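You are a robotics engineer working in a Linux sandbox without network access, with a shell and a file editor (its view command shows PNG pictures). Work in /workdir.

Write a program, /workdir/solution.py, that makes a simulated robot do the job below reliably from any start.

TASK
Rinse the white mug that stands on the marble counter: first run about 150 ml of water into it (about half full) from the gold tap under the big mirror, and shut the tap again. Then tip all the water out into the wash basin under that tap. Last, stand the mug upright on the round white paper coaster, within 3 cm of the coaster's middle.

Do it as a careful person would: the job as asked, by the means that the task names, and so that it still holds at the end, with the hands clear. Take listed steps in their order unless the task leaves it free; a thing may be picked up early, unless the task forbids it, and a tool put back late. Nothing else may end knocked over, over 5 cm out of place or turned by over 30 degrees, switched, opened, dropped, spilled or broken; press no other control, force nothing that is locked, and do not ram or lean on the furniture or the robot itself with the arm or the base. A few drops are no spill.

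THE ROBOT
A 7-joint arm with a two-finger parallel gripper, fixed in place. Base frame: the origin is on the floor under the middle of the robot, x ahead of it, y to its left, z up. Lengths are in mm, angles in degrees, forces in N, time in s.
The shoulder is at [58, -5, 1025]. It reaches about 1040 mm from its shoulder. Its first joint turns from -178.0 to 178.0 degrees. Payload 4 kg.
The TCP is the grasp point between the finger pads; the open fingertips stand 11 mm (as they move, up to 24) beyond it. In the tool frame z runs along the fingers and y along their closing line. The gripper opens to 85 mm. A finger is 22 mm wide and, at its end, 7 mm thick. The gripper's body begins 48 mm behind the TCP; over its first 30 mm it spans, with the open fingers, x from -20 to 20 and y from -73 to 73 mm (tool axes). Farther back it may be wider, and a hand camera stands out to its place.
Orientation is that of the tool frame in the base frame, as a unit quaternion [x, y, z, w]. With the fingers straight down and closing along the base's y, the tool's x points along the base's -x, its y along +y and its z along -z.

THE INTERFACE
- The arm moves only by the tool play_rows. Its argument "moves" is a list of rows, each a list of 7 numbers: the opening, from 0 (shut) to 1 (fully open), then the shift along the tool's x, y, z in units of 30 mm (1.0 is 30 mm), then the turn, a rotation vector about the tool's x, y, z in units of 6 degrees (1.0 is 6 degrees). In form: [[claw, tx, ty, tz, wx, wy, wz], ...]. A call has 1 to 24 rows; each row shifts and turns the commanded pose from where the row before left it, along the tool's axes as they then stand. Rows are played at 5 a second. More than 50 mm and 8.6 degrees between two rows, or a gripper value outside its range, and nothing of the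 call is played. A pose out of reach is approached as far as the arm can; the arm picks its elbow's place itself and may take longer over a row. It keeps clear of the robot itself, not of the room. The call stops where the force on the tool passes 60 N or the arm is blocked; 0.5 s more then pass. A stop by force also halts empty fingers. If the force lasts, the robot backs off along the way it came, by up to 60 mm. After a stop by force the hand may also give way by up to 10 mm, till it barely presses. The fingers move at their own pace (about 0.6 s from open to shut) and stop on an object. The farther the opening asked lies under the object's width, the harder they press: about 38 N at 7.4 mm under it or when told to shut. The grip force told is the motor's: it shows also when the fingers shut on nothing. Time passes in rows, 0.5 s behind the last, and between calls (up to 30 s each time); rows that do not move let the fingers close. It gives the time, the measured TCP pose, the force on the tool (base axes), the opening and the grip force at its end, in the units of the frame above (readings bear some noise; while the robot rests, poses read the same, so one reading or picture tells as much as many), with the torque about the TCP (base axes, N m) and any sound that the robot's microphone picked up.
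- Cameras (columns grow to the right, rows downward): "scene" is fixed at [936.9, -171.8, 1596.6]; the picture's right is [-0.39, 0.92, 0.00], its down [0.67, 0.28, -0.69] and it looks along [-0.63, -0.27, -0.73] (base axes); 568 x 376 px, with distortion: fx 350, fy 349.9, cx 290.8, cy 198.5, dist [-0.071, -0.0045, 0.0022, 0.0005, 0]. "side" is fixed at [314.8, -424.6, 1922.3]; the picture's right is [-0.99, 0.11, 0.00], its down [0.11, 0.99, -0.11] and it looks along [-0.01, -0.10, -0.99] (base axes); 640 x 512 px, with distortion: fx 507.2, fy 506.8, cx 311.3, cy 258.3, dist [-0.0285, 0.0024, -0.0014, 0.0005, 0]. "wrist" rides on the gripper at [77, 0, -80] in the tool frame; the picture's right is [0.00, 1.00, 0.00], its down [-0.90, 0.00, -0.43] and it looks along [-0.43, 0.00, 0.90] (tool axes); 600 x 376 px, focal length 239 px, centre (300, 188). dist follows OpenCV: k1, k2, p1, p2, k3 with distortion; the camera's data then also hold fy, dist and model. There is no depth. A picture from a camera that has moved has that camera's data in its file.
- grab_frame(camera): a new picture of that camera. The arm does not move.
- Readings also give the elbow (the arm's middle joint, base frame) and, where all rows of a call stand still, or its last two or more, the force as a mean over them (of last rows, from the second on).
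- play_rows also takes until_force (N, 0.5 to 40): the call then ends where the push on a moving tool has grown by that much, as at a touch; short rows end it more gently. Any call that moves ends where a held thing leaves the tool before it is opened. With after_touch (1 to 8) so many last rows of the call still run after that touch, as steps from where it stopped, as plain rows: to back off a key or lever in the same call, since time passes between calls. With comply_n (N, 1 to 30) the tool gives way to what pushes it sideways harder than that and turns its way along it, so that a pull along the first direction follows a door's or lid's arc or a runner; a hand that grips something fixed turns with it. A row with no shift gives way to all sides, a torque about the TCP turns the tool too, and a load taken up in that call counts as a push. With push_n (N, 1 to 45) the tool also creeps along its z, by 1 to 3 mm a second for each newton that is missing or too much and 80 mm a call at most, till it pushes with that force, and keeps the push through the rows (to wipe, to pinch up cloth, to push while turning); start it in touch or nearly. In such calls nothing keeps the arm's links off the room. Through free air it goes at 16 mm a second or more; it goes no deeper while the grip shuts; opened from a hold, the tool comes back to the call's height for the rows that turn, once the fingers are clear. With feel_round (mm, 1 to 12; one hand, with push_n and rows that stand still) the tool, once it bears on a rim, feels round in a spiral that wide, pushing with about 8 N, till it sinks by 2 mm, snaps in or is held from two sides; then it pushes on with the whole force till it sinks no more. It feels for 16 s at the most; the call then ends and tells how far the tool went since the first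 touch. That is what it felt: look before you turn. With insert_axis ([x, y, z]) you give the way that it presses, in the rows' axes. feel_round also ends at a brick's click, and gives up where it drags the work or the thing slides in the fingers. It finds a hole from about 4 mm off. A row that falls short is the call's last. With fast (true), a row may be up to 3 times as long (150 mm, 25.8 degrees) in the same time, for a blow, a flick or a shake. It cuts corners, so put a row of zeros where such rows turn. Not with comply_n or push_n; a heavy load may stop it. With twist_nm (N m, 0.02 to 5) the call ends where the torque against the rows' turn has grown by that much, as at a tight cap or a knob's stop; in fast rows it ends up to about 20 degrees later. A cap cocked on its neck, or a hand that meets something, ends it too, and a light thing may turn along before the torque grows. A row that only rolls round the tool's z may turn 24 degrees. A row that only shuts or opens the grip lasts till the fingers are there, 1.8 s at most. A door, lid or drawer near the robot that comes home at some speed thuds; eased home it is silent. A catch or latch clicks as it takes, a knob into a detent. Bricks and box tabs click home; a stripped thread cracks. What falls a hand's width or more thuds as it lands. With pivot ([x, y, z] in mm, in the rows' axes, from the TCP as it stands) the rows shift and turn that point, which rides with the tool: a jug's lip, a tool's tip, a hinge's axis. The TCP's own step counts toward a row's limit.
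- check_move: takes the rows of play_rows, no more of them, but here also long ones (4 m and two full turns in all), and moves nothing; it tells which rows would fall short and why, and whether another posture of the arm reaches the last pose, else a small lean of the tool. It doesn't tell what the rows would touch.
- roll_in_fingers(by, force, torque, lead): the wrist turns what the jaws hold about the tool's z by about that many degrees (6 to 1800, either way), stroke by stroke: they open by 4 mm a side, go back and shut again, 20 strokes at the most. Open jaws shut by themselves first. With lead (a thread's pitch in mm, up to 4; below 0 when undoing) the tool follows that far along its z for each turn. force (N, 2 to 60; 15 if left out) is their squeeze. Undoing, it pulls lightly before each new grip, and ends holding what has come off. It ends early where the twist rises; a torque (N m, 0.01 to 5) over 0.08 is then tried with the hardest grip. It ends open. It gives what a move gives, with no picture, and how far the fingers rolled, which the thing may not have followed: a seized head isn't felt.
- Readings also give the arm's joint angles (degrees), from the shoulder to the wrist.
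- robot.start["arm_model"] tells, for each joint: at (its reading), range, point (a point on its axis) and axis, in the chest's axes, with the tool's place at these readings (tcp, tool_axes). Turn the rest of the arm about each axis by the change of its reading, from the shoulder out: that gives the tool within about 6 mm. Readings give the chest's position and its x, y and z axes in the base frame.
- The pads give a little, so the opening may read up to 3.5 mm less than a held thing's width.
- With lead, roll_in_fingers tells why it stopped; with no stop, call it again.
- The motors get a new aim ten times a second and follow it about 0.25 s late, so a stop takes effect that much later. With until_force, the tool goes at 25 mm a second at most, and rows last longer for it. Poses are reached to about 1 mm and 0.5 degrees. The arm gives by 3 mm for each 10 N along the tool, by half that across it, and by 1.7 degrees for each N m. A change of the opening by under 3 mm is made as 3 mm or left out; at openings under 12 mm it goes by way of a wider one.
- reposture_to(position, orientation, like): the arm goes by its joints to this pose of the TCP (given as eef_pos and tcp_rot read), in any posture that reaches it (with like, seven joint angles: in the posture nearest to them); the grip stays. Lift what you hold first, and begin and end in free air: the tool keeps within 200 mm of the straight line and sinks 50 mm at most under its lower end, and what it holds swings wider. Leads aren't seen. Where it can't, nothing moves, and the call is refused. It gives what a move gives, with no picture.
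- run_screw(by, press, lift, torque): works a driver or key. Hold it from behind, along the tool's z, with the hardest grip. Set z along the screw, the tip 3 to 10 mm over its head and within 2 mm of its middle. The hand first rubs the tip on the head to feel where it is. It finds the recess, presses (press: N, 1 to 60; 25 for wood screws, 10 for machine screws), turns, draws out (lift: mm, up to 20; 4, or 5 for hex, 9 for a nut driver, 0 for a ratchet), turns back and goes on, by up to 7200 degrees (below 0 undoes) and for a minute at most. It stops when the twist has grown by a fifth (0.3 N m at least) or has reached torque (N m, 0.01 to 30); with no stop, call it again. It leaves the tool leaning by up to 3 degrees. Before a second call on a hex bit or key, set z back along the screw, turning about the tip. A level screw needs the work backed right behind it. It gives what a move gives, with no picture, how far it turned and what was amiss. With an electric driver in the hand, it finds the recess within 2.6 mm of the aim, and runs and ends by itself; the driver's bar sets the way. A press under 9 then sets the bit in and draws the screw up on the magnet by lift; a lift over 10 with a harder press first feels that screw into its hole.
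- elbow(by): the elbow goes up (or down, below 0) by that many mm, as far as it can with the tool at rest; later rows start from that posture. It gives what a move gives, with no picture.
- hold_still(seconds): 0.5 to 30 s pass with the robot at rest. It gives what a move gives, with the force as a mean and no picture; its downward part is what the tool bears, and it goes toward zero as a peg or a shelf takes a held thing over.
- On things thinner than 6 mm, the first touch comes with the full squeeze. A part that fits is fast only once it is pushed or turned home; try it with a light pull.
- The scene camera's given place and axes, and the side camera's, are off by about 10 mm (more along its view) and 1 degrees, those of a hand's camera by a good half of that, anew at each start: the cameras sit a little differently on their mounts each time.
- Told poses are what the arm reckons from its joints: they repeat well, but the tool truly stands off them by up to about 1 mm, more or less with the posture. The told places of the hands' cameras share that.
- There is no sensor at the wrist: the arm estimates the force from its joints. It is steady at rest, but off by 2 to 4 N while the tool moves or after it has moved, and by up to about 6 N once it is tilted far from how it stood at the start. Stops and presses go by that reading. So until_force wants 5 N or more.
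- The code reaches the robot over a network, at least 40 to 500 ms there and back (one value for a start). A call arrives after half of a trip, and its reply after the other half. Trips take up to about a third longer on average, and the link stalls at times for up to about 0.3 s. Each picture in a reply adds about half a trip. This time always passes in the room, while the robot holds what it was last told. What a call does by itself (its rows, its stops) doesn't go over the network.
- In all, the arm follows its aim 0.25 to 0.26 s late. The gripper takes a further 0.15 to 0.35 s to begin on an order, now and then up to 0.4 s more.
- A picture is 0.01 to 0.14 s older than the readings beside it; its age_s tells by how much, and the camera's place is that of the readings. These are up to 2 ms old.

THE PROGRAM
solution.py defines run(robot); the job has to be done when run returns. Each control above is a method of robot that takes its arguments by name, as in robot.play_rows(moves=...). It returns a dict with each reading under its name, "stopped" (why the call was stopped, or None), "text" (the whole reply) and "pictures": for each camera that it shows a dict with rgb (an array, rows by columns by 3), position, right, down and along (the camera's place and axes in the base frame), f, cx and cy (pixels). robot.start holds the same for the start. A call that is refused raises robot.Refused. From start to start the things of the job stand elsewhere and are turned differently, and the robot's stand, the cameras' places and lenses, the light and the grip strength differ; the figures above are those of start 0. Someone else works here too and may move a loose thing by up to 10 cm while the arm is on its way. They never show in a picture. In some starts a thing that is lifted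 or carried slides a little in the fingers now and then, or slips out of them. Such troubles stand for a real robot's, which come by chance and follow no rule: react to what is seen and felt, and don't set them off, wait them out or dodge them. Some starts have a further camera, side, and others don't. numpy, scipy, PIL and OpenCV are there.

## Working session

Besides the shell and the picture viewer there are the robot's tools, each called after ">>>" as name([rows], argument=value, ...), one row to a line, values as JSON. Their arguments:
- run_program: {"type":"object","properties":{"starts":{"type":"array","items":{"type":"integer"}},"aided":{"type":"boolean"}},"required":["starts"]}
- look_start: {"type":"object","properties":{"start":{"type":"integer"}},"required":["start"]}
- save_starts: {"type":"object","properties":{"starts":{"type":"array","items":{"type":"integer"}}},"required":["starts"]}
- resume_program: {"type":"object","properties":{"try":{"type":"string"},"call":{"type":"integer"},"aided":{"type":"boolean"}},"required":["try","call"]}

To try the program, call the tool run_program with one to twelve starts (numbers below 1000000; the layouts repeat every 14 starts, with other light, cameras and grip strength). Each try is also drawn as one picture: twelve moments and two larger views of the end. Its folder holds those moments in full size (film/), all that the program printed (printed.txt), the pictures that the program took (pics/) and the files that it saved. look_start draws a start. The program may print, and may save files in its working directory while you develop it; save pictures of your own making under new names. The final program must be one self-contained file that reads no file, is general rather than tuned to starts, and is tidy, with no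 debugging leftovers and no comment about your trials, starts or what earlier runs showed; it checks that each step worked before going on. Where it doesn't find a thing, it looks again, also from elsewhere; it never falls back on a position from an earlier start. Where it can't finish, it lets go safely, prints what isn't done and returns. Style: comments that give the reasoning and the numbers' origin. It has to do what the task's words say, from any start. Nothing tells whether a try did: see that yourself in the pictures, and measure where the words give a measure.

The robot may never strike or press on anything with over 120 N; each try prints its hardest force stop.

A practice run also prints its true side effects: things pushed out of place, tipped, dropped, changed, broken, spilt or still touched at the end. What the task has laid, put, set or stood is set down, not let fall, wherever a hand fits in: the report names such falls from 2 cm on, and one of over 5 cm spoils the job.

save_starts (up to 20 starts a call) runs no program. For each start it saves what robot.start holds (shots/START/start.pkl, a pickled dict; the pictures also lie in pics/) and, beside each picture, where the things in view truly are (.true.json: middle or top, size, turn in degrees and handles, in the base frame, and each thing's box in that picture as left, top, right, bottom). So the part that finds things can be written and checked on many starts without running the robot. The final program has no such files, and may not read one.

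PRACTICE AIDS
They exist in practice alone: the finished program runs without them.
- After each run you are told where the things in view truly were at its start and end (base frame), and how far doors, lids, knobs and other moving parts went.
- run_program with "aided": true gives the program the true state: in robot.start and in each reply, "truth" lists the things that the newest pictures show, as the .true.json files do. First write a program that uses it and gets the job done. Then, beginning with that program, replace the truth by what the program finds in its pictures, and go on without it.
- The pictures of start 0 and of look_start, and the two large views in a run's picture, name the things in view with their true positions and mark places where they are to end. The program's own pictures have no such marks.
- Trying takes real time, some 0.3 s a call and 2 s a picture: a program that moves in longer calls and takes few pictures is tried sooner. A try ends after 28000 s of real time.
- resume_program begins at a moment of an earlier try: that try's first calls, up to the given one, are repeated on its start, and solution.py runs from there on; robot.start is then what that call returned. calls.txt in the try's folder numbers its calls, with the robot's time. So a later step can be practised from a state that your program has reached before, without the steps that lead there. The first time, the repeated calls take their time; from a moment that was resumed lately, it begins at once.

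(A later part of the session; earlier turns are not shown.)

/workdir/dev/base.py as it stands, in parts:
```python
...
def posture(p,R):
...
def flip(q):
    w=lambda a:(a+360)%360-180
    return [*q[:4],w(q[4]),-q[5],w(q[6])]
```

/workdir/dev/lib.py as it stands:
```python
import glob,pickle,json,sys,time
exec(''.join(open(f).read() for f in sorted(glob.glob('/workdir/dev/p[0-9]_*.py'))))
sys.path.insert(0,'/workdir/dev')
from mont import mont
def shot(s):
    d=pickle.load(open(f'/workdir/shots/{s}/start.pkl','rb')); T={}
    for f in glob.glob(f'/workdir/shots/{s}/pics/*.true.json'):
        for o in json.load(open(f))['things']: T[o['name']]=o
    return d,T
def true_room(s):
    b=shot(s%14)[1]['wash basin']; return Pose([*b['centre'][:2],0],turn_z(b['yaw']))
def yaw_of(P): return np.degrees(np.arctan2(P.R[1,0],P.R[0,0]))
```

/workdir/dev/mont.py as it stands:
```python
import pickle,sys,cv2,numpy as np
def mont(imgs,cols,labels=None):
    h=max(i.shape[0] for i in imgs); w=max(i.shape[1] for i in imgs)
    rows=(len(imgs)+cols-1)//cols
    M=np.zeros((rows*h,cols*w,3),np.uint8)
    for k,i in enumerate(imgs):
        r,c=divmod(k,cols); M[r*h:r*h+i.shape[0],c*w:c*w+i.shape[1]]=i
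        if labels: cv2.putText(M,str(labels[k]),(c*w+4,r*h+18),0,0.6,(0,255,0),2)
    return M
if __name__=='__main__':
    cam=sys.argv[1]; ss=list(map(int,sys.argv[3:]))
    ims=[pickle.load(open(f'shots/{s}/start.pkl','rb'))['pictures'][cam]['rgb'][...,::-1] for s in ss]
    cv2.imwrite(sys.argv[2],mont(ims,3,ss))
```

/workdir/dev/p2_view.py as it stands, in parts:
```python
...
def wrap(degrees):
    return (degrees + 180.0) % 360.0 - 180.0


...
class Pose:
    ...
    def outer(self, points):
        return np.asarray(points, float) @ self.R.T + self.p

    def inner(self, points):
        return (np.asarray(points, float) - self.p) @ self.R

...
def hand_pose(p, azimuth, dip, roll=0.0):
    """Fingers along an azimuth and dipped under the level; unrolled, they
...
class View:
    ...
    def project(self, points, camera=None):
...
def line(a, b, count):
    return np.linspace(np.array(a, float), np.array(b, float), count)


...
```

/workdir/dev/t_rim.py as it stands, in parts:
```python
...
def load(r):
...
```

View /workdir/view/a.png

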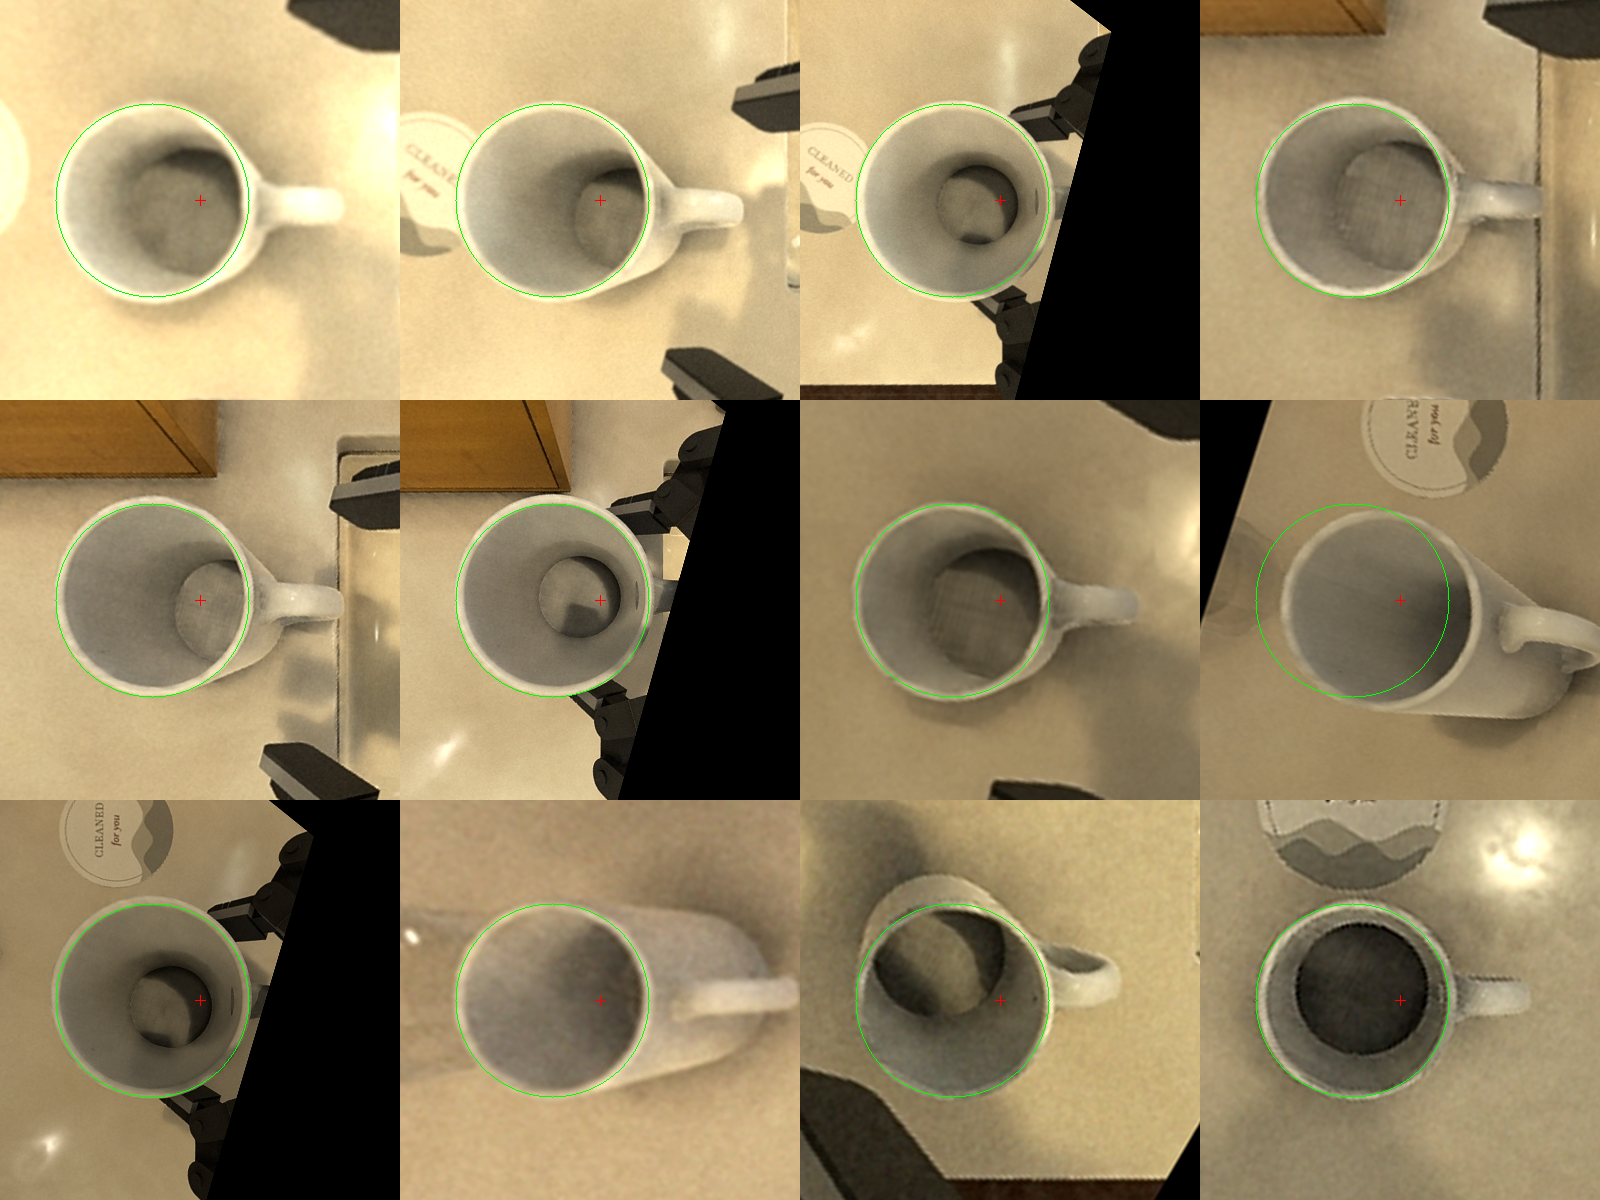

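```bash
cd /workdir
cat dev/e2.py dev/e3.py | head -90; grep -h -i -E "MUG|touch|stopp" runs/00[3-6]_start12/printed.txt | cut -c1-150 | head -40
cat > dev/t_drain.py <<'E'
from t_rim import *
ims=[]
for r,t in (('007_start0','pour70'),('007_start0','pour40'),('007_start0','parked'),('007_start0','pour95'),('007_start0','pre\''),('008_start5','v7')):
    room,V=load(r); v=V[t]
    a=np.arange(-90,90,.3); X,Y=np.meshgrid(a,-a); P=room.outer(np.stack([X,Y,X*0+680],-1))
    px=v.project(P).astype(np.float32); im=cv2.remap(v.rgb[...,::-1],px,None,cv2.INTER_CUBIC); im=np.clip(im*1.4,0,255).astype(np.uint8)
    cv2.drawMarker(im,(300,300),(0,0,255),0,10); ims.append(im); print(room.inner(v.camera.p).round())
cv2.imwrite('../view/a.png',mont(ims,3))
E
cd dev && python3 t_drain.py
```

```text
def run(robot):
    A,T,W,F=setup(robot)
    p,R=W(111,-100,1080),F(90,50); print(posture(p,R))
    A.jump(p,R,posture(p,R)); A.look()
    K=W(111,174,881)
    print(robot.check_move(moves=A.rows(K,R))['text'])
    A.claw=0.8
    A.go(K-100*R[:,2],R); A.look()
    A.go(K-40*R[:,2],R); A.look()
    A.go(K-3*R[:,2],R,until_force=10); A.look()
    A.grip(0.4,1); A.grip(0.4,3)
    print(A.last['text'])
    for th in (5,10,15,20,30,45):
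        R=F(90+th,50); A.go(K-3*R[:,2],R,turn=3); 
        r=robot.hold_still(seconds=1); print(r['text'][-300:])
        A.look(tag=str(th)); print(th,[ (o['name'],o.get('now')) for o in A.log[-1]['truth']]); A.look('scene'); A.look('side')
    R=F(110,50); A.go(K-3*R[:,2],R,turn=3)
    A.grip(0.8,1)
    A.go(K-120*R[:,2],R); A.look()
    A.go(W(120,-80,960),F(135,35)); A.look()
    A.go(W(100,-60,860),F(150,25)); A.look()
    A.go(W(120,-80,960),F(135,35))
    A.go(K-120*R[:,2],R)
    A.go(K-3*R[:,2],R); A.grip(0.4,3)
    R=F(84,50); A.go(K-3*R[:,2],R,turn=2,twist_nm=0.6); print(A.last['text'])
    A.look(); print([ (o['name'],o.get('now')) for o in A.log[-1]['truth']])
    A.grip(0.8,1);A.go(K-120*R[:,2],R); A.look()
def knob(A,W,F,a,b):
    K=W(111,174,881); R=F(90+a,50); A.claw=0.8
    p=W(130,-140,1080); A.jump(p,R,posture(p,R))
    A.go(K-150*R[:,2],R); A.go(K-60*R[:,2],R); A.go(K-3*R[:,2],R,step=20); A.grip(0.4,1)
    R=F(90+b,50); A.go(K-3*R[:,2],R,turn=3,**({'twist_nm':0.6} if b<0 else {}))
    A.grip(0.8,1); A.go(K-150*R[:,2],R); A.go(W(130,-140,1080))
def pick(A,M,R):
    A.claw=1
    p=M-80*R[:,2]+[0,0,100]; A.jump(p,R,posture(p,R)); A.look(tag='above')
    A.go(M-80*R[:,2],R); A.look(tag='pre')
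    A.go(M-3*R[:,2],R,until_force=8); A.look(tag='at')
    A.grip(0.7,1); A.look(tag='gripped')
    A.go(M-3*R[:,2]+[0,0,40],step=20); A.look(tag='lifted')
def weigh(A,n=2):
    r=A.r.hold_still(seconds=n); print('weigh',r['t'],r.get('mean force'),r['torque'],[x for x in r if x not in A.last])
def run(robot):
    A,T,W,F=setup(robot)
    knob(A,W,F,0,20)
    M=np.array([*T['mug']['centre'][:2],887.]); R=F(170,45)
    pick(A,M,R)
    print(A.log[-1]['truth'])
    A.go(W(-60,-130,930),F(150,45))
    A.go(W(40,-70,810),F(140,45)); A.look(tag='empty'); weigh(A)
    A.go(W(40,-70,810),F(140,22)); A.look(tag='tilt')
    for k in range(3):
        A.go(W(10,-3,810)); 
        for i in range(3): weigh(A,1)
        A.look(tag='in'); A.look('side')
        A.go(W(55,-45,810)); A.look(tag='out')
        A.go(A.cp,F(140,45)); weigh(A); A.look(tag='level'); print(A.log[-1]['truth'][:1])
        A.go(A.cp,F(140,22))
    A.go(W(40,-70,810),F(140,45))
    A.go(W(-60,-130,930),F(150,45))
    A.go(M-3*R[:,2]+[0,0,30],R); A.go(M-3*R[:,2]-[0,0,5],R,until_force=6); A.grip(1); A.go(M-80*R[:,2]); A.look(tag='down')
    A.go(A.cp+[0,0,100])
    knob(A,W,F,20,-5)
[{'name': 'mug', 'centre': [413.0, 435.0, 867.0], 'size': [116.0, 78.0, 95.0], 'yaw': -90.0, 'tilt': 0, 'foot_top_z': [820.0, 915.0], 'handles': [[413
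dict_keys(['stopped', 'text', 't', 'eef_pos', 'tcp_rot', 'wrist_force', 'torque', 'gripper_width', 'finger_force', 'joint angles', 'elbow', "joints al
5 [('mug', None), ('wash basin', None), ('right coaster', None), ('basin tap knob', 2.9), ('guest soap', None), ('soap dish', None), ('wash basin stop
10 [('mug', None), ('wash basin', None), ('right coaster', None), ('basin tap knob', 8.8), ('guest soap', None), ('soap dish', None), ('wash basin sto
15 [('mug', None), ('wash basin', None), ('right coaster', None), ('basin tap knob', 14.0), ('guest soap', None), ('soap dish', None), ('wash basin st
20 [('mug', None), ('wash basin', None), ('right coaster', None), ('basin tap knob', 18.6), ('guest soap', None), ('soap dish', None), ('wash basin st
30 [('mug', None), ('wash basin', None), ('right coaster', None), ('basin tap knob', 28.8), ('guest soap', None), ('soap dish', None), ('wash basin st
45 [('mug', None), ('wash basin', None), ('right coaster', None), ('basin tap knob', 43.5), ('guest soap', None), ('soap dish', None), ('wash basin st
go [-0.1 -0.1 -0.1] t 52.3 [796.0, -39.9, 883.2] F [1.5, -0.7, 0.9] T [-0.12, 0.51, 0.09] w 50.8 22.8 q [-6.1, 45.1, -2.3, 85.0, -12.9, 10.1, 17.7] st
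stopped in row 12: the torque grew by the amount asked; the commanded pose is now the measured one
[('mug', None), ('wash basin', None), ('right coaster', None), ('basin tap knob', -0.0), ('guest soap', None), ('soap dish', None), ('wash basin stopp
go [ 261.3 -309.    42.2] t 18.3 [664.5, 70.3, 985.8] F [1.2, -0.1, 0.2] T [0.04, 0.36, 0.13] w 86.1 0.6 q [-17.1, 26.9, -18.5, 98.4, -29.4, 25.9, 60.
go [ 247.3 -358.8   95.4] t 19.9 [659.9, 74.1, 984.5] F [1.0, -0.3, 0.2] T [0.15, 0.43, -0.02] w 85.0 0.0 q [-17.5, 26.7, -19.5, 99.4, -29.5, 25.2, 61
go [ 252.4 -361.    55.4] t 23.7 [665.0, 71.9, 984.5] F [4.7, -3.1, -2.6] T [0.21, 0.43, -0.02] w 70.0 0.7 q [-10.2, 23.7, -15.7, 107.7, -29.8, 7.8, 5
[{'name': 'mug', 'centre': [413.0, 435.0, 867.0], 'size': [116.0, 78.0, 95.0], 'yaw': -90.0, 'tilt': 0, 'foot_top_z': [820.0, 915.0], 'handles': [[413
go [105.5 -76.1  36.4] t 25.4 [599.5, 54.9, 966.4] F [-2.4, -5.2, -2.3] T [0.46, -0.16, 0.31] w 61.2 1.5 q [-50.4, 32.9, -57.3, 119.9, -25.0, -1.1, 75
[{'name': 'mug', 'centre': [413.0, 435.0, 867.0], 'size': [116.0, 78.0, 95.0], 'yaw': -90.0, 'tilt': 0, 'foot_top_z': [820.0, 915.0], 'handles': [[413
[{'name': 'mug', 'centre': [413.0, 435.0, 867.0], 'size': [116.0, 78.0, 95.0], 'yaw': -90.0, 'tilt': 0, 'foot_top_z': [820.0, 915.0], 'handles': [[413
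[{'name': 'mug', 'centre': [413.0, 435.0, 867.0], 'size': [116.0, 78.0, 95.0], 'yaw': -90.0, 'tilt': 0, 'foot_top_z': [820.0, 915.0], 'handles': [[413
go [ 0.5 -0.2  0.2] t 88.4 [796.6, -40.0, 883.5] F [1.4, -0.1, 0.7] T [-0.09, 0.48, 0.08] w 50.8 22.5 q [0.7, 45.2, 9.6, 84.9, -44.9, 14.2, 44.7] stop
[{'name': 'mug', 'centre': [415.0, 435.0, 907.0], 'size': [116.0, 78.0, 95.0], 'yaw': -91.0, 'tilt': 0, 'foot_top_z': [859.0, 955.0], 'handles': [[414
[{'name': 'mug', 'centre': [582.0, 17.0, 788.0], 'size': [116.0, 78.0, 95.0], 'yaw': -121.0, 'tilt': 0, 'foot_top_z': [740.0, 836.0], 'handles': [[554
[{'name': 'mug', 'centre': [583.0, 16.0, 788.0], 'size': [116.0, 78.0, 95.0], 'yaw': -119.0, 'tilt': 5, 'foot_top_z': [734.0, 841.0], 'handles': [[557
[{'name': 'mug', 'centre': [583.0, 16.0, 789.0], 'size': [116.0, 78.0, 95.0], 'yaw': -119.0, 'tilt': 5, 'foot_top_z': [735.0, 842.0], 'handles': [[557
go [ 1.2 -0.8 17. ] t 87.7 [413.8, 432.1, 901.1] F [1.2, 0.1, -5.4] T [-0.09, 0.17, 0.3] w 73.1 22.9 q [51.6, 31.9, 23.8, 117.7, -96.8, 42.4, 129.1] s
go [-0.1 -0.1  0.6] t 105.8 [796.0, -39.9, 883.9] F [1.3, -0.6, 0.6] T [-0.32, 0.46, -0.03] w 50.8 23.0 q [1.5, 45.1, 10.8, 85.1, -46.8, 14.5, 46.5] s
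[  62. -101.  895.]
[  24. -101.  935.]
[  -1. -166.  908.]
[  75. -107.  856.]
[   2. -162.  908.]
[ 107. -126. 1105.]
```

View /workdir/view/a.png

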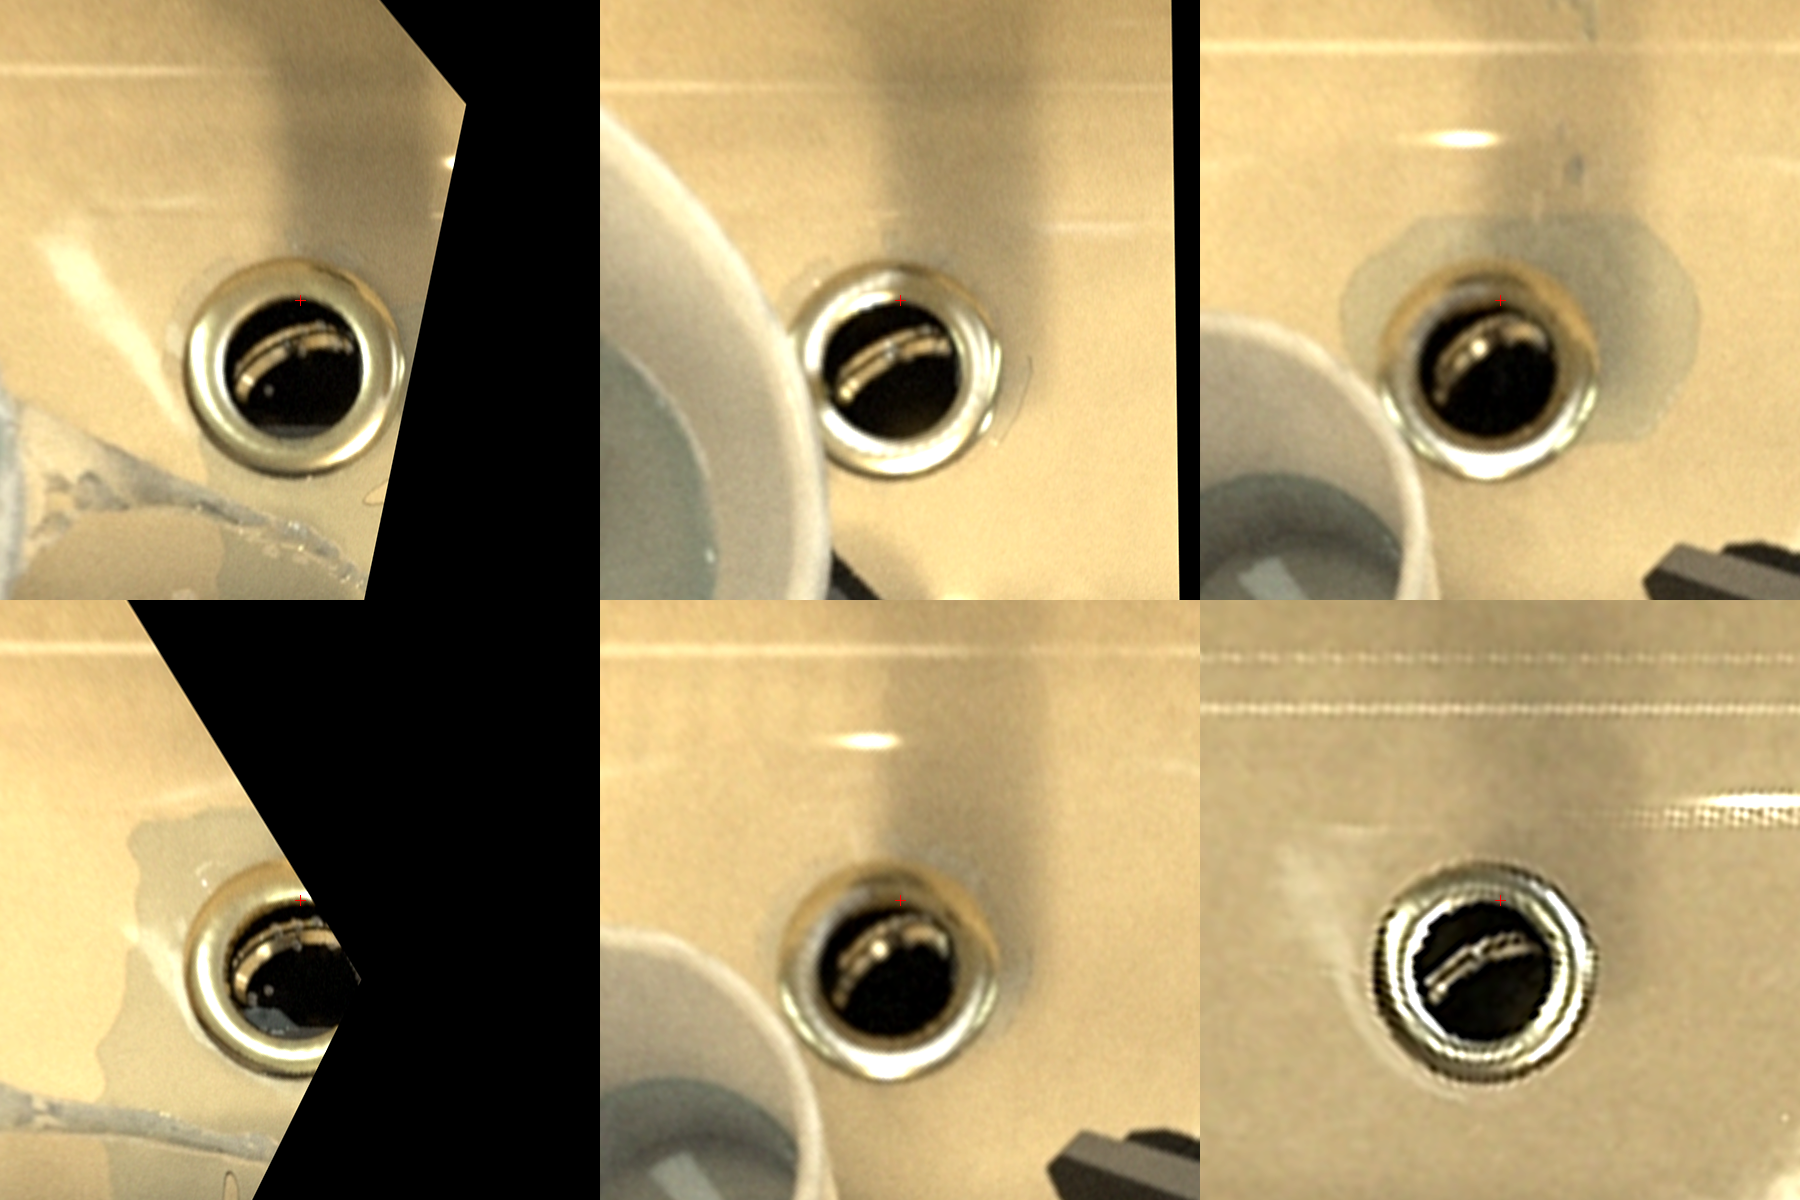

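```bash
cd /workdir/dev && cat > t_x.py <<'E'
from t_rim import *
room,V=load('007_start0')
seen={}
for k,v in V.items():
    for n,o in v.truth.items(): seen.setdefault(n,o)
T=true_room(0)
for n,o in seen.items():
    c=o.get('centre',o.get('top')); print(n,T.inner(c).round(1),{k:x for k,x in o.items() if k not in('name','box','centre','top')})
ims=[]
for r in ('007_start0','007_start12','007_start8'):
  room,V=load(r)
  for t in ('knobafter','empty','tilt','in','out','parked'):
    if t not in V: continue
    v=V[t]; im=v.rgb[...,::-1].copy(); im=cv2.resize(im,None,fx=2,fy=2,interpolation=cv2.INTER_CUBIC)
    px=v.project(room.outer(line((10,0,936),(10,0,680),17)))
    for p in px:
        if np.abs(p).max()<2000: cv2.circle(im,tuple(np.round(p*2+.5).astype(int)),1,(0,0,255),-1)
    m=int(np.clip(np.median(px[:,0])*2,200,1000)); ims.append(im[:600,m-150:m+150])
cv2.imwrite('../view/a.png',mont(ims,6))
E
python3 t_x.py
```

```text
mug [-346. -208.  867.] {'size': [116.0, 78.0, 95.0], 'yaw': 180.0, 'tilt': 0, 'foot_top_z': [820.0, 915.0], 'handles': [[463.0, -416.0, 875.0]]}
wash basin [  0.   0. 601.] {'size': [556.0, 559.0, 398.0], 'yaw': 180.0, 'tilt': 0, 'foot_top_z': [402.0, 800.0]}
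right coaster [-505. -184.  820.] {'size': [96.0, 96.0], 'yaw': 164.0}
paper coaster [-505. -184.  820.] {'size': [100.0, 100.0, 0.0], 'yaw': 143.0, 'tilt': 0, 'foot_top_z': [820.0, 820.0]}
drinking glass [-649. -251.  864.] {'size': [89.0, 87.0, 88.0], 'yaw': 180.0, 'tilt': 0, 'foot_top_z': [820.0, 908.0]}
polishing cloth [-471.  147.  919.] {'corners': [[529.0, -859.0, 918.0], [771.0, -899.0, 918.0], [752.0, -672.0, 921.0], [528.0, -672.0, 921.0]], 'top_z': 924.0, 'own_corners': [[749.0, -863.0, 921.0], [534.0, -864.0, 921.0], [529.0, -859.0, 918.0], [771.0, -899.0, 918.0]], 'lies_open': 0.54}
basin tap knob [111. 174. 879.] {'handles': [[60.0, -798.0, 881.0]], 'moves': 'turns', 'axis': [0.0, 0.0, 1.0], 'pivot': [60.0, -798.0, 875.0], 'now': 0.0, 'shut_open': [0.0, 90.0]}
wash basin stopper [ -4. -22. 679.] {'handles': [[175.0, -603.0, 692.0]], 'moves': 'turns', 'axis': [-0.88, -0.47, 0.0], 'pivot': [175.0, -603.0, 679.0], 'now': 90.0, 'shut_open': [0.0, 90.0]}
soap dish [-149.  151.  826.] {'size': [101.0, 101.0, 12.0], 'yaw': 162.0, 'tilt': 0, 'foot_top_z': [820.0, 832.0]}
guest soap [-151.  160.  835.] {'size': [43.0, 43.0, 13.0], 'yaw': -150.0, 'tilt': 0, 'foot_top_z': [828.0, 841.0]}
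potted plant [483. 177. 963.] {'size': [379.0, 257.0, 256.0], 'yaw': 180.0, 'tilt': 0, 'foot_top_z': [835.0, 1091.0]}
bamboo box drawer [-483.  128.  853.] {'handles': [[655.0, -661.0, 866.0]], 'moves': 'slides', 'axis': [0.0, 1.0, 0.0], 'now': 0.0, 'shut_open': [0.0, 150.0]}
top supply drawer [-669. -160.  643.] {'handles': [[840.0, -252.0, 696.0]], 'moves': 'slides', 'axis': [0.0, 1.0, 0.0], 'now': 0.0, 'shut_open': [0.0, 360.0]}
bamboo box [-483.  166.  868.] {'size': [295.0, 236.0, 96.0], 'yaw': 180.0, 'tilt': 0, 'foot_top_z': [820.0, 916.0]}
left cleaning cupboard door [-183. -333.  431.] {'handles': [[211.0, -252.0, 610.0]], 'moves': 'turns', 'axis': [0.0, 0.0, -1.0], 'pivot': [538.0, -282.0, 400.0], 'now': 0.0, 'shut_open': [0.0, 100.0]}
right cleaning cupboard door [ 185. -334.  431.] {'handles': [[128.0, -252.0, 610.0]], 'moves': 'turns', 'axis': [0.0, 0.0, 1.0], 'pivot': [-198.0, -282.0, 400.0], 'now': 0.0, 'shut_open': [0.0, 100.0]}
```

View /workdir/view/a.png

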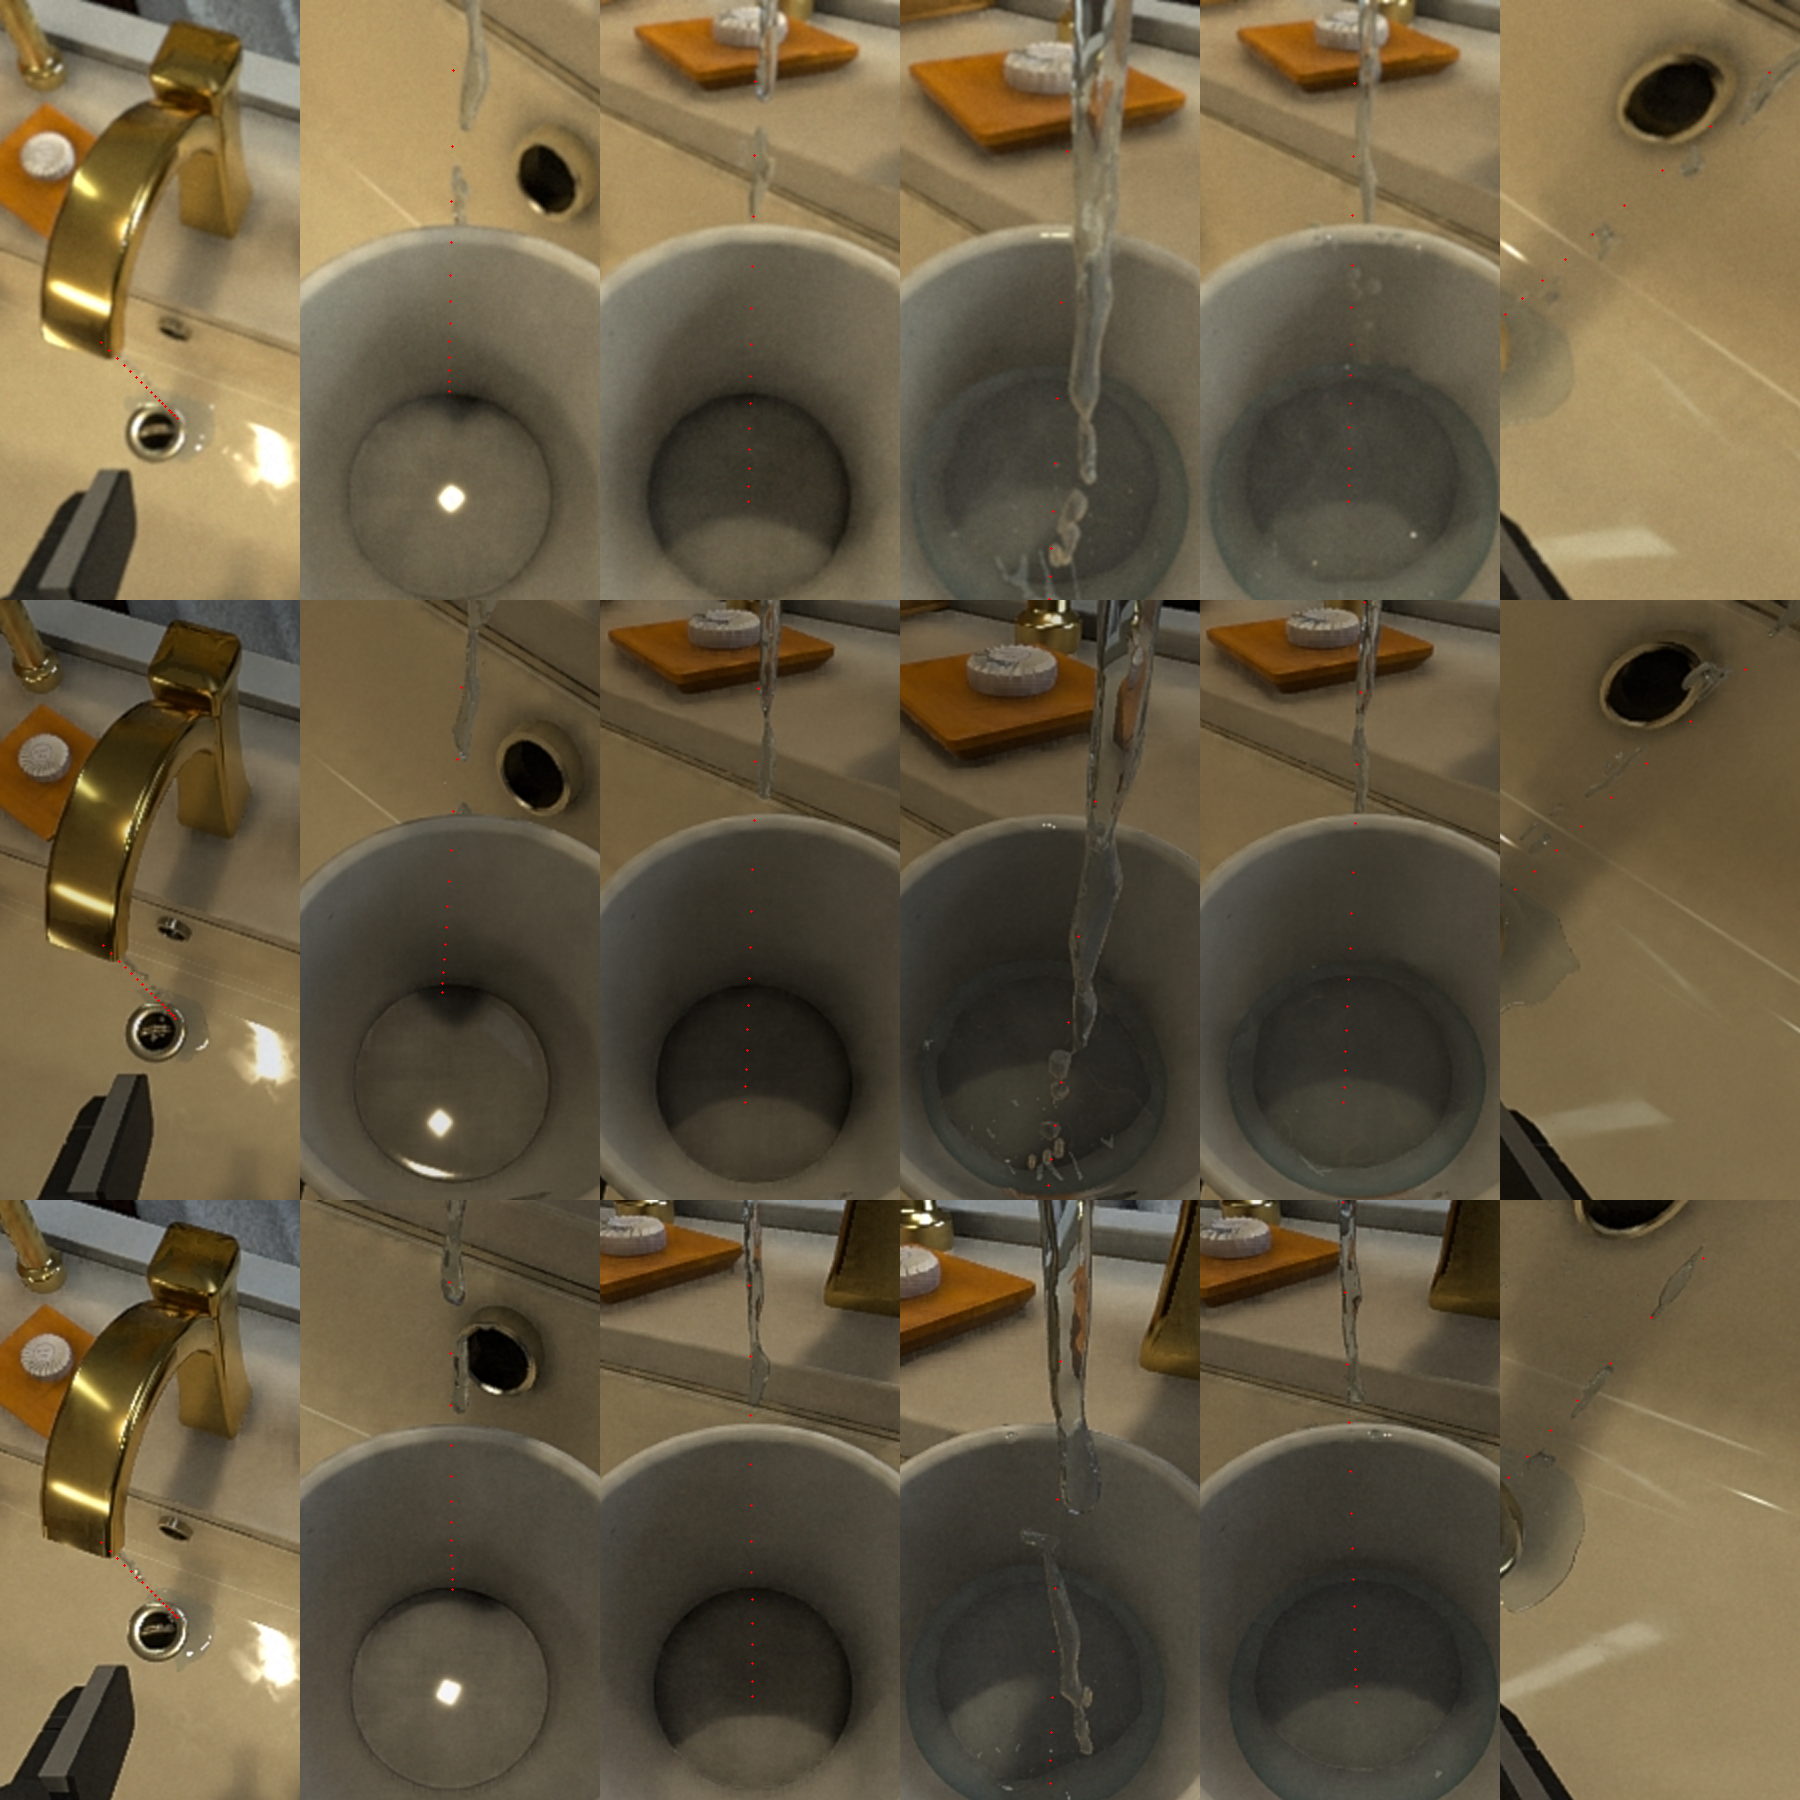

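```bash
cd /workdir/dev
cat > t_x.py <<'E'
from lib import *
from base import posture,flip
for s in range(14):
    T=true_room(s); th={}
    for k in range(s,80,14): th.update(shot(k)[1])
    d=shot(s)[0]
    m=T.inner(th['mug']['centre'])-[19,0,0]; c=T.inner(th['right coaster']['top']); sh=T.inner([58,-5,1025])
    print(s,'sh',sh[:2].round(),'mug',m[:2].round(),round(wrap(th['mug']['yaw']-yaw_of(T))),'coaster',c[:2].round(),'tcp0',T.inner(d['eef_pos']).round(),[n for n in th if n not in('mug','right coaster','wash basin')])
    for name,p,dip in (('mug',[*m[:2],891],45),('coa',[*c[:2],891],45),('fill',[11,-4,800],22),('park',[-50,-130,751],45)):
        o=[]
        for az in (135,150,165,180,195):
            P=T@hand_pose(p,az,dip); q=flip(posture(P.p,P.R)); o.append('%4d%4d%5d%5d%5d'%tuple(q[i] for i in(1,3,4,5,6)))
        print('   %-4s'%name,' |'.join(o))
print([(j['range']) for j in d['arm_model']['joints']] if 'joints' in d['arm_model'] else d['arm_model'])
E
python3 t_x.py
```

```text
0 sh [ 113. -619.] mug [-365. -208.] 0 coaster [-505. -184.] tcp0 [-237. -413. 1165.] ['hair slide', 'basin tap knob']
   mug    34 111  -22  -12   17 |  34 110   50  -14  -37 |  37 105   87  -25  -58 |  40  97  107  -39  -64 |  45  85  121  -53  -65
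   coa    46  84 -116  -10  106 |  45  85  126   -6 -121 |  47  81  115  -21  -96 |  51  72  121  -37  -90 |  57  58  128  -54  -86
   fill   61 108   62  -63   -9 |  64  94   86  -64  -23 |  68  77  105  -73  -35 |  76  55  117  -87  -45 |  88  23  122 -106  -57
   park   52 127   43  -44    0 |  52 118   72  -41  -11 |  54 108   98  -45  -24 |  57  96  118  -53  -33 |  61  84  132  -63  -36
1 sh [-117. -530.] mug [-667. -183.] 0 coaster [-395.  -38.] tcp0 [-336. -193. 1136.] ['paper coaster', 'polishing cloth', 'soap dish', 'guest soap', 'basin tap knob', 'wash basin stopper', 'bamboo box drawer']
   mug    36 106  -64  -15   49 |  36 108   14   -9  -11 |  37 105   75  -18  -56 |  40  98  101  -31  -66 |  44  88  116  -45  -68
   coa    30 122   51  -22  -30 |  32 115   85  -31  -47 |  36 106  106  -42  -54 |  41  95  121  -55  -56 |  47  82  131  -68  -55
   fill   62 101   97  -69  -17 |  66  84  113  -77  -28 |  72  66  124  -89  -35 |  79  45  131 -104  -41 |  93  10  131 -125  -51
   park   52 128   86  -45    0 |  52 117  110  -47  -12 |  54 107  127  -54  -20 |  57  96  139  -62  -23 |  60  87  149  -71  -23
2 sh [ 226. -616.] mug [-365. -159.] 0 coaster [-471.  -79.] tcp0 [ 297. -306. 1187.] []
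   mug    45  87 -113   -7  105 |  45  87  112   -8 -105 |  47  82  113  -23  -92 |  51  72  121  -39  -87 |  57  58  128  -57  -84
   coa    61  49 -163  -25  157 |  61  49  163  -25 -157 |  65  41  144  -37 -128 |  74  20  141  -58 -118 |  83   0  138  -77 -112
   fill   61 111   45  -62   -5 |  63  99   71  -61  -18 |  66  83   94  -66  -31 |  73  64  109  -78  -43 |  83  37  119  -95  -54
   park   52 124   26  -41   -2 |  52 117   55  -39  -11 |  54 108   84  -40  -24 |  57  97  108  -47  -35 |  61  84  124  -58  -41
3 sh [ 213. -569.] mug [-391. -249.] 0 coaster [-481.  -81.] tcp0 [ 256. -198. 1109.] ['hair slide']
   mug    40  98  -86  -17   68 |  39 101  -21   -5   19 |  39  99   77  -13  -63 |  42  93  102  -27  -73 |  46  84  116  -42  -74
   coa    57  59 -152  -20  145 |  56  60  164  -18 -160 |  59  55  140  -29 -124 |  64  42  136  -47 -110 |  79   9  138  -72 -110
   fill   60 120   44  -68    0 |  61 108   70  -64  -10 |  64  93   92  -67  -23 |  69  76  109  -76  -35 |  76  55  120  -90  -44
   park   52 133   22  -49    2 |  52 126   48  -44   -1 |  52 117   76  -42  -12 |  54 107  102  -46  -25 |  57  95  121  -54  -33
4 sh [ 213. -669.] mug [-474. -174.] 0 coaster [-337.  -31.] tcp0 [ 185. -308. 1112.] ['hair slide']
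   mug    56  60 -153  -20  146 |  56  61  162  -18 -157 |  59  55  139  -30 -123 |  64  42  135  -47 -110 |  79   8  138  -73 -110
   coa    55  62  166  -16 -162 |  58  57  139  -28 -124 |  63  45  135  -45 -109 |  74  20  137  -67 -106 |  83   0  136  -86 -102
   fill   62 101   51  -57  -13 |  65  87   77  -59  -27 |  71  70   98  -68  -42 |  80  45  112  -83  -54 |  98   0  115 -105  -73
   park   53 115   36  -35   -9 |  54 108   67  -35  -23 |  56  98   95  -41  -36 |  60  85  116  -51  -44 |  65  71  129  -64  -48
5 sh [ 163. -669.] mug [-422. -181.] 0 coaster [-426.  -81.] tcp0 [ 196. -298. 1175.] []
   mug    46  84 -132   -6  127 |  46  83  120  -11 -110 |  49  77  118  -26  -95 |  54  67  124  -43  -89 |  61  50  130  -61  -87
   coa    54  66 -179  -14  179 |  55  63  140  -22 -128 |  59  53  133  -38 -110 |  67  36  135  -57 -103 |  83   0  136  -83 -105
   fill   62 100   58  -58  -15 |  66  86   83  -61  -29 |  72  67  102  -71  -43 |  81  42  114  -87  -55 |  98   0  116 -109  -72
   park   52 117   43  -37   -9 |  54 109   74  -38  -22 |  56  98  100  -43  -35 |  60  86  119  -54  -42 |  65  71  131  -66  -45
6 sh [ 163. -669.] mug [-482. -194.] 0 coaster [-355.  -26.] tcp0 [ 175. -301. 1131.] ['hair slide']
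   mug    51  73 -142  -13  134 |  50  74  148  -12 -143 |  53  69  128  -25 -109 |  57  58  128  -42  -99 |  65  40  132  -61  -95
   coa    53  67  156  -15 -151 |  56  62  134  -28 -116 |  61  50  132  -45 -105 |  71  27  135  -66 -101 |  83   0  135  -88 -100
   fill   62 100   58  -58  -15 |  66  86   83  -61  -29 |  72  67  102  -71  -43 |  81  42  114  -87  -55 |  98   0  116 -109  -72
   park   52 117   43  -37   -9 |  54 109   74  -38  -22 |  56  98  100  -43  -35 |  60  86  119  -54  -42 |  65  71  131  -66  -45
7 sh [ 263. -569.] mug [-538. -337.] 0 coaster [-433. -162.] tcp0 [ 165. -232. 1167.] ['hand wash pump']
   mug    59  54 -134  -37  111 |  55  63 -142  -21  131 |  54  65  175  -14 -174 |  56  62  140  -24 -126 |  60  52  133  -40 -109
   coa    52  70 -133  -19  120 |  51  73  178  -10 -178 |  52  70  132  -20 -119 |  56  61  128  -36 -103 |  63  46  131  -54  -97
   fill   60 119   37  -68    0 |  61 109   63  -63   -9 |  64  94   87  -65  -22 |  68  77  105  -73  -35 |  75  56  117  -87  -44
   park   52 129   15  -46    0 |  52 124   41  -42   -3 |  53 116   71  -40  -14 |  55 105   97  -44  -27 |  58  93  117  -52  -36
8 sh [ -74. -516.] mug [-329.  -43.] 0 coaster [-543. -132.] tcp0 [ 105. -169. 1146.] ['basin tap knob', 'paper coaster', 'polishing cloth', 'bamboo box drawer', 'guest soap', 'soap dish']
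   mug    28 126   50  -25  -27 |  31 120   83  -32  -42 |  35 110  106  -43  -50 |  39  99  120  -55  -52 |  45  87  131  -67  -52
   coa    32 116  -25  -15   17 |  32 115   39  -16  -27 |  34 111   80  -25  -51 |  38 102  103  -37  -59 |  43  91  118  -50  -61
   fill   61 108   91  -68  -10 |  64  93  109  -74  -22 |  68  77  122  -84  -30 |  75  58  130  -97  -36 |  83  37  136 -113  -40
   park   52 135   75  -46   10 |  52 124  100  -45   -4 |  53 114  120  -50  -15 |  55 104  135  -57  -20 |  57  94  145  -66  -21
9 sh [ 213. -669.] mug [-420.  -66.] 0 coaster [-387. -173.] tcp0 [-139. -362. 1123.] ['paper coaster', 'hair slide']
   mug    60  52 -176  -22  175 |  61  49  152  -28 -142 |  66  38  141  -43 -121 |  83   0  142  -71 -120 |  83   0  137  -82 -106
   coa    48  80 -142   -8  137 |  48  79  129  -12 -120 |  51  73  122  -27 -100 |  56  62  126  -44  -93 |  63  44  131  -62  -90
   fill   62 101   51  -57  -13 |  65  87   77  -59  -27 |  71  70   98  -68  -42 |  80  45  112  -83  -54 |  98   0  115 -105  -73
   park   53 115   36  -35   -9 |  54 108   67  -35  -23 |  56  98   95  -41  -36 |  60  85  116  -51  -44 |  65  71  129  -64  -48
10 sh [ 113. -619.] mug [-383. -270.] 0 coaster [-498. -138.] tcp0 [ 123. -251. 1196.] ['paper coaster', 'basin tap knob']
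   mug    33 115  -41  -16   29 |  32 116   22  -14  -16 |  34 112   71  -22  -47 |  37 105   98  -34  -58 |  41  95  114  -47  -61
   coa    48  80 -136   -9  130 |  48  79  132  -10 -124 |  50  74  121  -26 -101 |  55  63  126  -42  -93 |  62  47  131  -60  -90
   fill   61 108   62  -63   -9 |  64  94   86  -64  -23 |  68  77  105  -73  -35 |  76  55  117  -87  -45 |  88  23  122 -106  -57
   park   52 127   43  -44    0 |  52 118   72  -41  -11 |  54 108   98  -45  -24 |  57  96  118  -53  -33 |  61  84  132  -63  -36
11 sh [ 163. -619.] mug [-466. -331.] 0 coaster [-470.  -45.] tcp0 [  97. -269. 1138.] ['basin tap knob', 'hair slide']
   mug    41  95  -94  -20   73 |  39  99  -54   -6   48 |  40  98   72  -10  -62 |  42  93  100  -24  -74 |  46  84  114  -39  -76
   coa    57  59 -171  -18  169 |  58  57  150  -23 -140 |  62  48  138  -38 -117 |  71  28  137  -58 -110 |  83   0  137  -81 -107
   fill   61 110   55  -63   -7 |  63  97   80  -63  -20 |  67  80  100  -70  -33 |  74  59  114  -83  -44 |  85  31  121 -100  -55
   park   52 126   35  -43   -1 |  52 119   64  -40  -10 |  54 108   92  -43  -24 |  57  97  113  -50  -33 |  61  84  128  -61  -38
12 sh [  76. -566.] mug [-383. -211.] 0 coaster [-512.  -27.] tcp0 [-192. -355. 1130.] []
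   mug    30 120  -27  -18   18 |  30 120   29  -18  -19 |  32 116   72  -25  -43 |  35 108   98  -36  -54 |  40  98  115  -48  -57
   coa    50  75 -165   -9  163 |  51  73  133  -16 -122 |  54  66  126  -32 -103 |  60  53  130  -49  -96 |  70  30  134  -70  -94
   fill   60 116   67  -66   -3 |  62 102   90  -67  -16 |  66  85  107  -74  -28 |  72  67  120  -86  -37 |  80  45  127 -101  -44
   park   52 136   44  -51    9 |  52 127   71  -44    0 |  52 117   97  -45  -13 |  54 106  118  -51  -23 |  57  95  132  -60  -28
13 sh [ 163. -619.] mug [-441. -196.] 0 coaster [-407.  -53.] tcp0 [ 196. -248. 1122.] ['hair slide']
   mug    44  88 -104  -10   94 |  44  89  106   -5 -101 |  45  85  109  -20  -89 |  49  77  118  -36  -86 |  55  64  126  -53  -83
   coa    51  74 -178  -10  178 |  52  71  132  -19 -119 |  55  63  128  -35 -103 |  62  48  131  -53  -97 |  74  20  135  -75  -97
   fill   61 110   55  -63   -7 |  63  97   80  -63  -20 |  67  80  100  -70  -33 |  74  59  114  -83  -44 |  85  31  121 -100  -55
   park   52 126   35  -43   -1 |  52 119   64  -40  -10 |  54 108   92  -43  -24 |  57  97  113  -50  -33 |  61  84  128  -61  -38
{'at': [-95.22, 8.58, 0.37, 83.1, -0.08, 88.27, -84.37], 'range': [[-175.0, 175.0], [-126.0, 126.0], [-175.0, 175.0], [2.0, 145.0], [-175.0, 175.0], [-117.0, 117.0], [-175.0, 175.0]], 'point': [[60.0, 0.0, -128.4], [54.6, 0.5, 0.0], [45.4, -30.2, 208.0], [48.9, -62.0, 416.0], [35.0, -270.0, 409.9], [24.9, -375.4, 406.8], [25.1, -375.6, 239.4]], 'axis': [[0.0, 0.0, 1.0], [0.9959, -0.0909, 0.0], [0.0136, 0.1485, -0.9888], [0.9953, -0.0973, -0.001], [0.0973, 0.9948, 0.0294], [0.9953, -0.0974, 0.0005], [-0.0004, 0.0009, 1.0]], 'slides': [False, False, False, False, False, False, False], 'tcp': [25.2, -375.7, 97.3], 'tool_axes': [[-1.0, -0.0008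, -0.0004], [-0.0008, 1.0, -0.0009], [0.0004, -0.0009, -1.0]]}
```

```bash
cd /workdir/dev && cat > t_x.py <<'E'
from t_rim import *
ims=[];labs=[]
for r in Fi:
    room,V=load(r); T=true_room(int(r.split('start')[1])); seen=set()
    for k,v in V.items():
        if r[2]=='7' and k not in('s1','s2','above'): continue
        for n,o in v.truth.items():
            c=o.get('centre',o.get('top'))
            if c and o.get('size') and c[2]>800 and n not in('polishing cloth','right coaster','potted plant','guest soap','mug'): seen.add((n[:9],*T.inner(c)[:2].round().astype(int).tolist()))
    print(r,sorted(seen))
    v=V['v3' if r[2]=='8' else 's2']; X,Y=np.meshgrid(np.arange(-900,-200,1.5),np.arange(150,-450,-1.5))
    px=v.project(room.outer(np.stack([X,Y,X*0+820],-1))).astype(np.float32); ims.append(np.clip(cv2.remap(v.rgb[...,::-1],px,None,cv2.INTER_CUBIC)*1.3,0,255).astype(np.uint8)); labs.append(r)
cv2.imwrite('../view/a.png',mont(ims,4,labs))
E
python3 t_x.py
```

```text
008_start1 [('bamboo bo', -484, 165), ('paper coa', -395, -38), ('soap dish', -149, 151)]
008_start3 [('bamboo bo', -483, 166), ('drinking ', -749, -120), ('paper coa', -481, -81), ('soap dish', -149, 151)]
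008_start5 [('bamboo bo', -484, 166), ('drinking ', -749, -115), ('paper coa', -426, -81), ('soap dish', -149, 151)]
008_start7 [('bamboo bo', -483, 166), ('drinking ', -749, -120), ('paper coa', -433, -162), ('soap dish', -149, 151)]
008_start9 [('bamboo bo', -483, 166), ('drinking ', -749, -103), ('paper coa', -387, -173), ('soap dish', -149, 151)]
008_start16 [('bamboo bo', -483, 166), ('drinking ', -649, -128), ('paper coa', -471, -79), ('soap dish', -149, 151)]
008_start22 [('bamboo bo', -483, 166), ('drinking ', -696, -184), ('paper coa', -543, -132), ('soap dish', -149, 151)]
008_start25 [('bamboo bo', -484, 166), ('drinking ', -679, -184), ('paper coa', -470, -45), ('soap dish', -149, 151)]
007_start0 [('drinking ', -649, -251), ('paper coa', -505, -184)]
007_start12 [('drinking ', -649, -136), ('paper coa', -512, -27)]
007_start8 [('bamboo bo', -483, 166), ('drinking ', -696, -184), ('paper coa', -543, -132), ('soap dish', -149, 151)]
```

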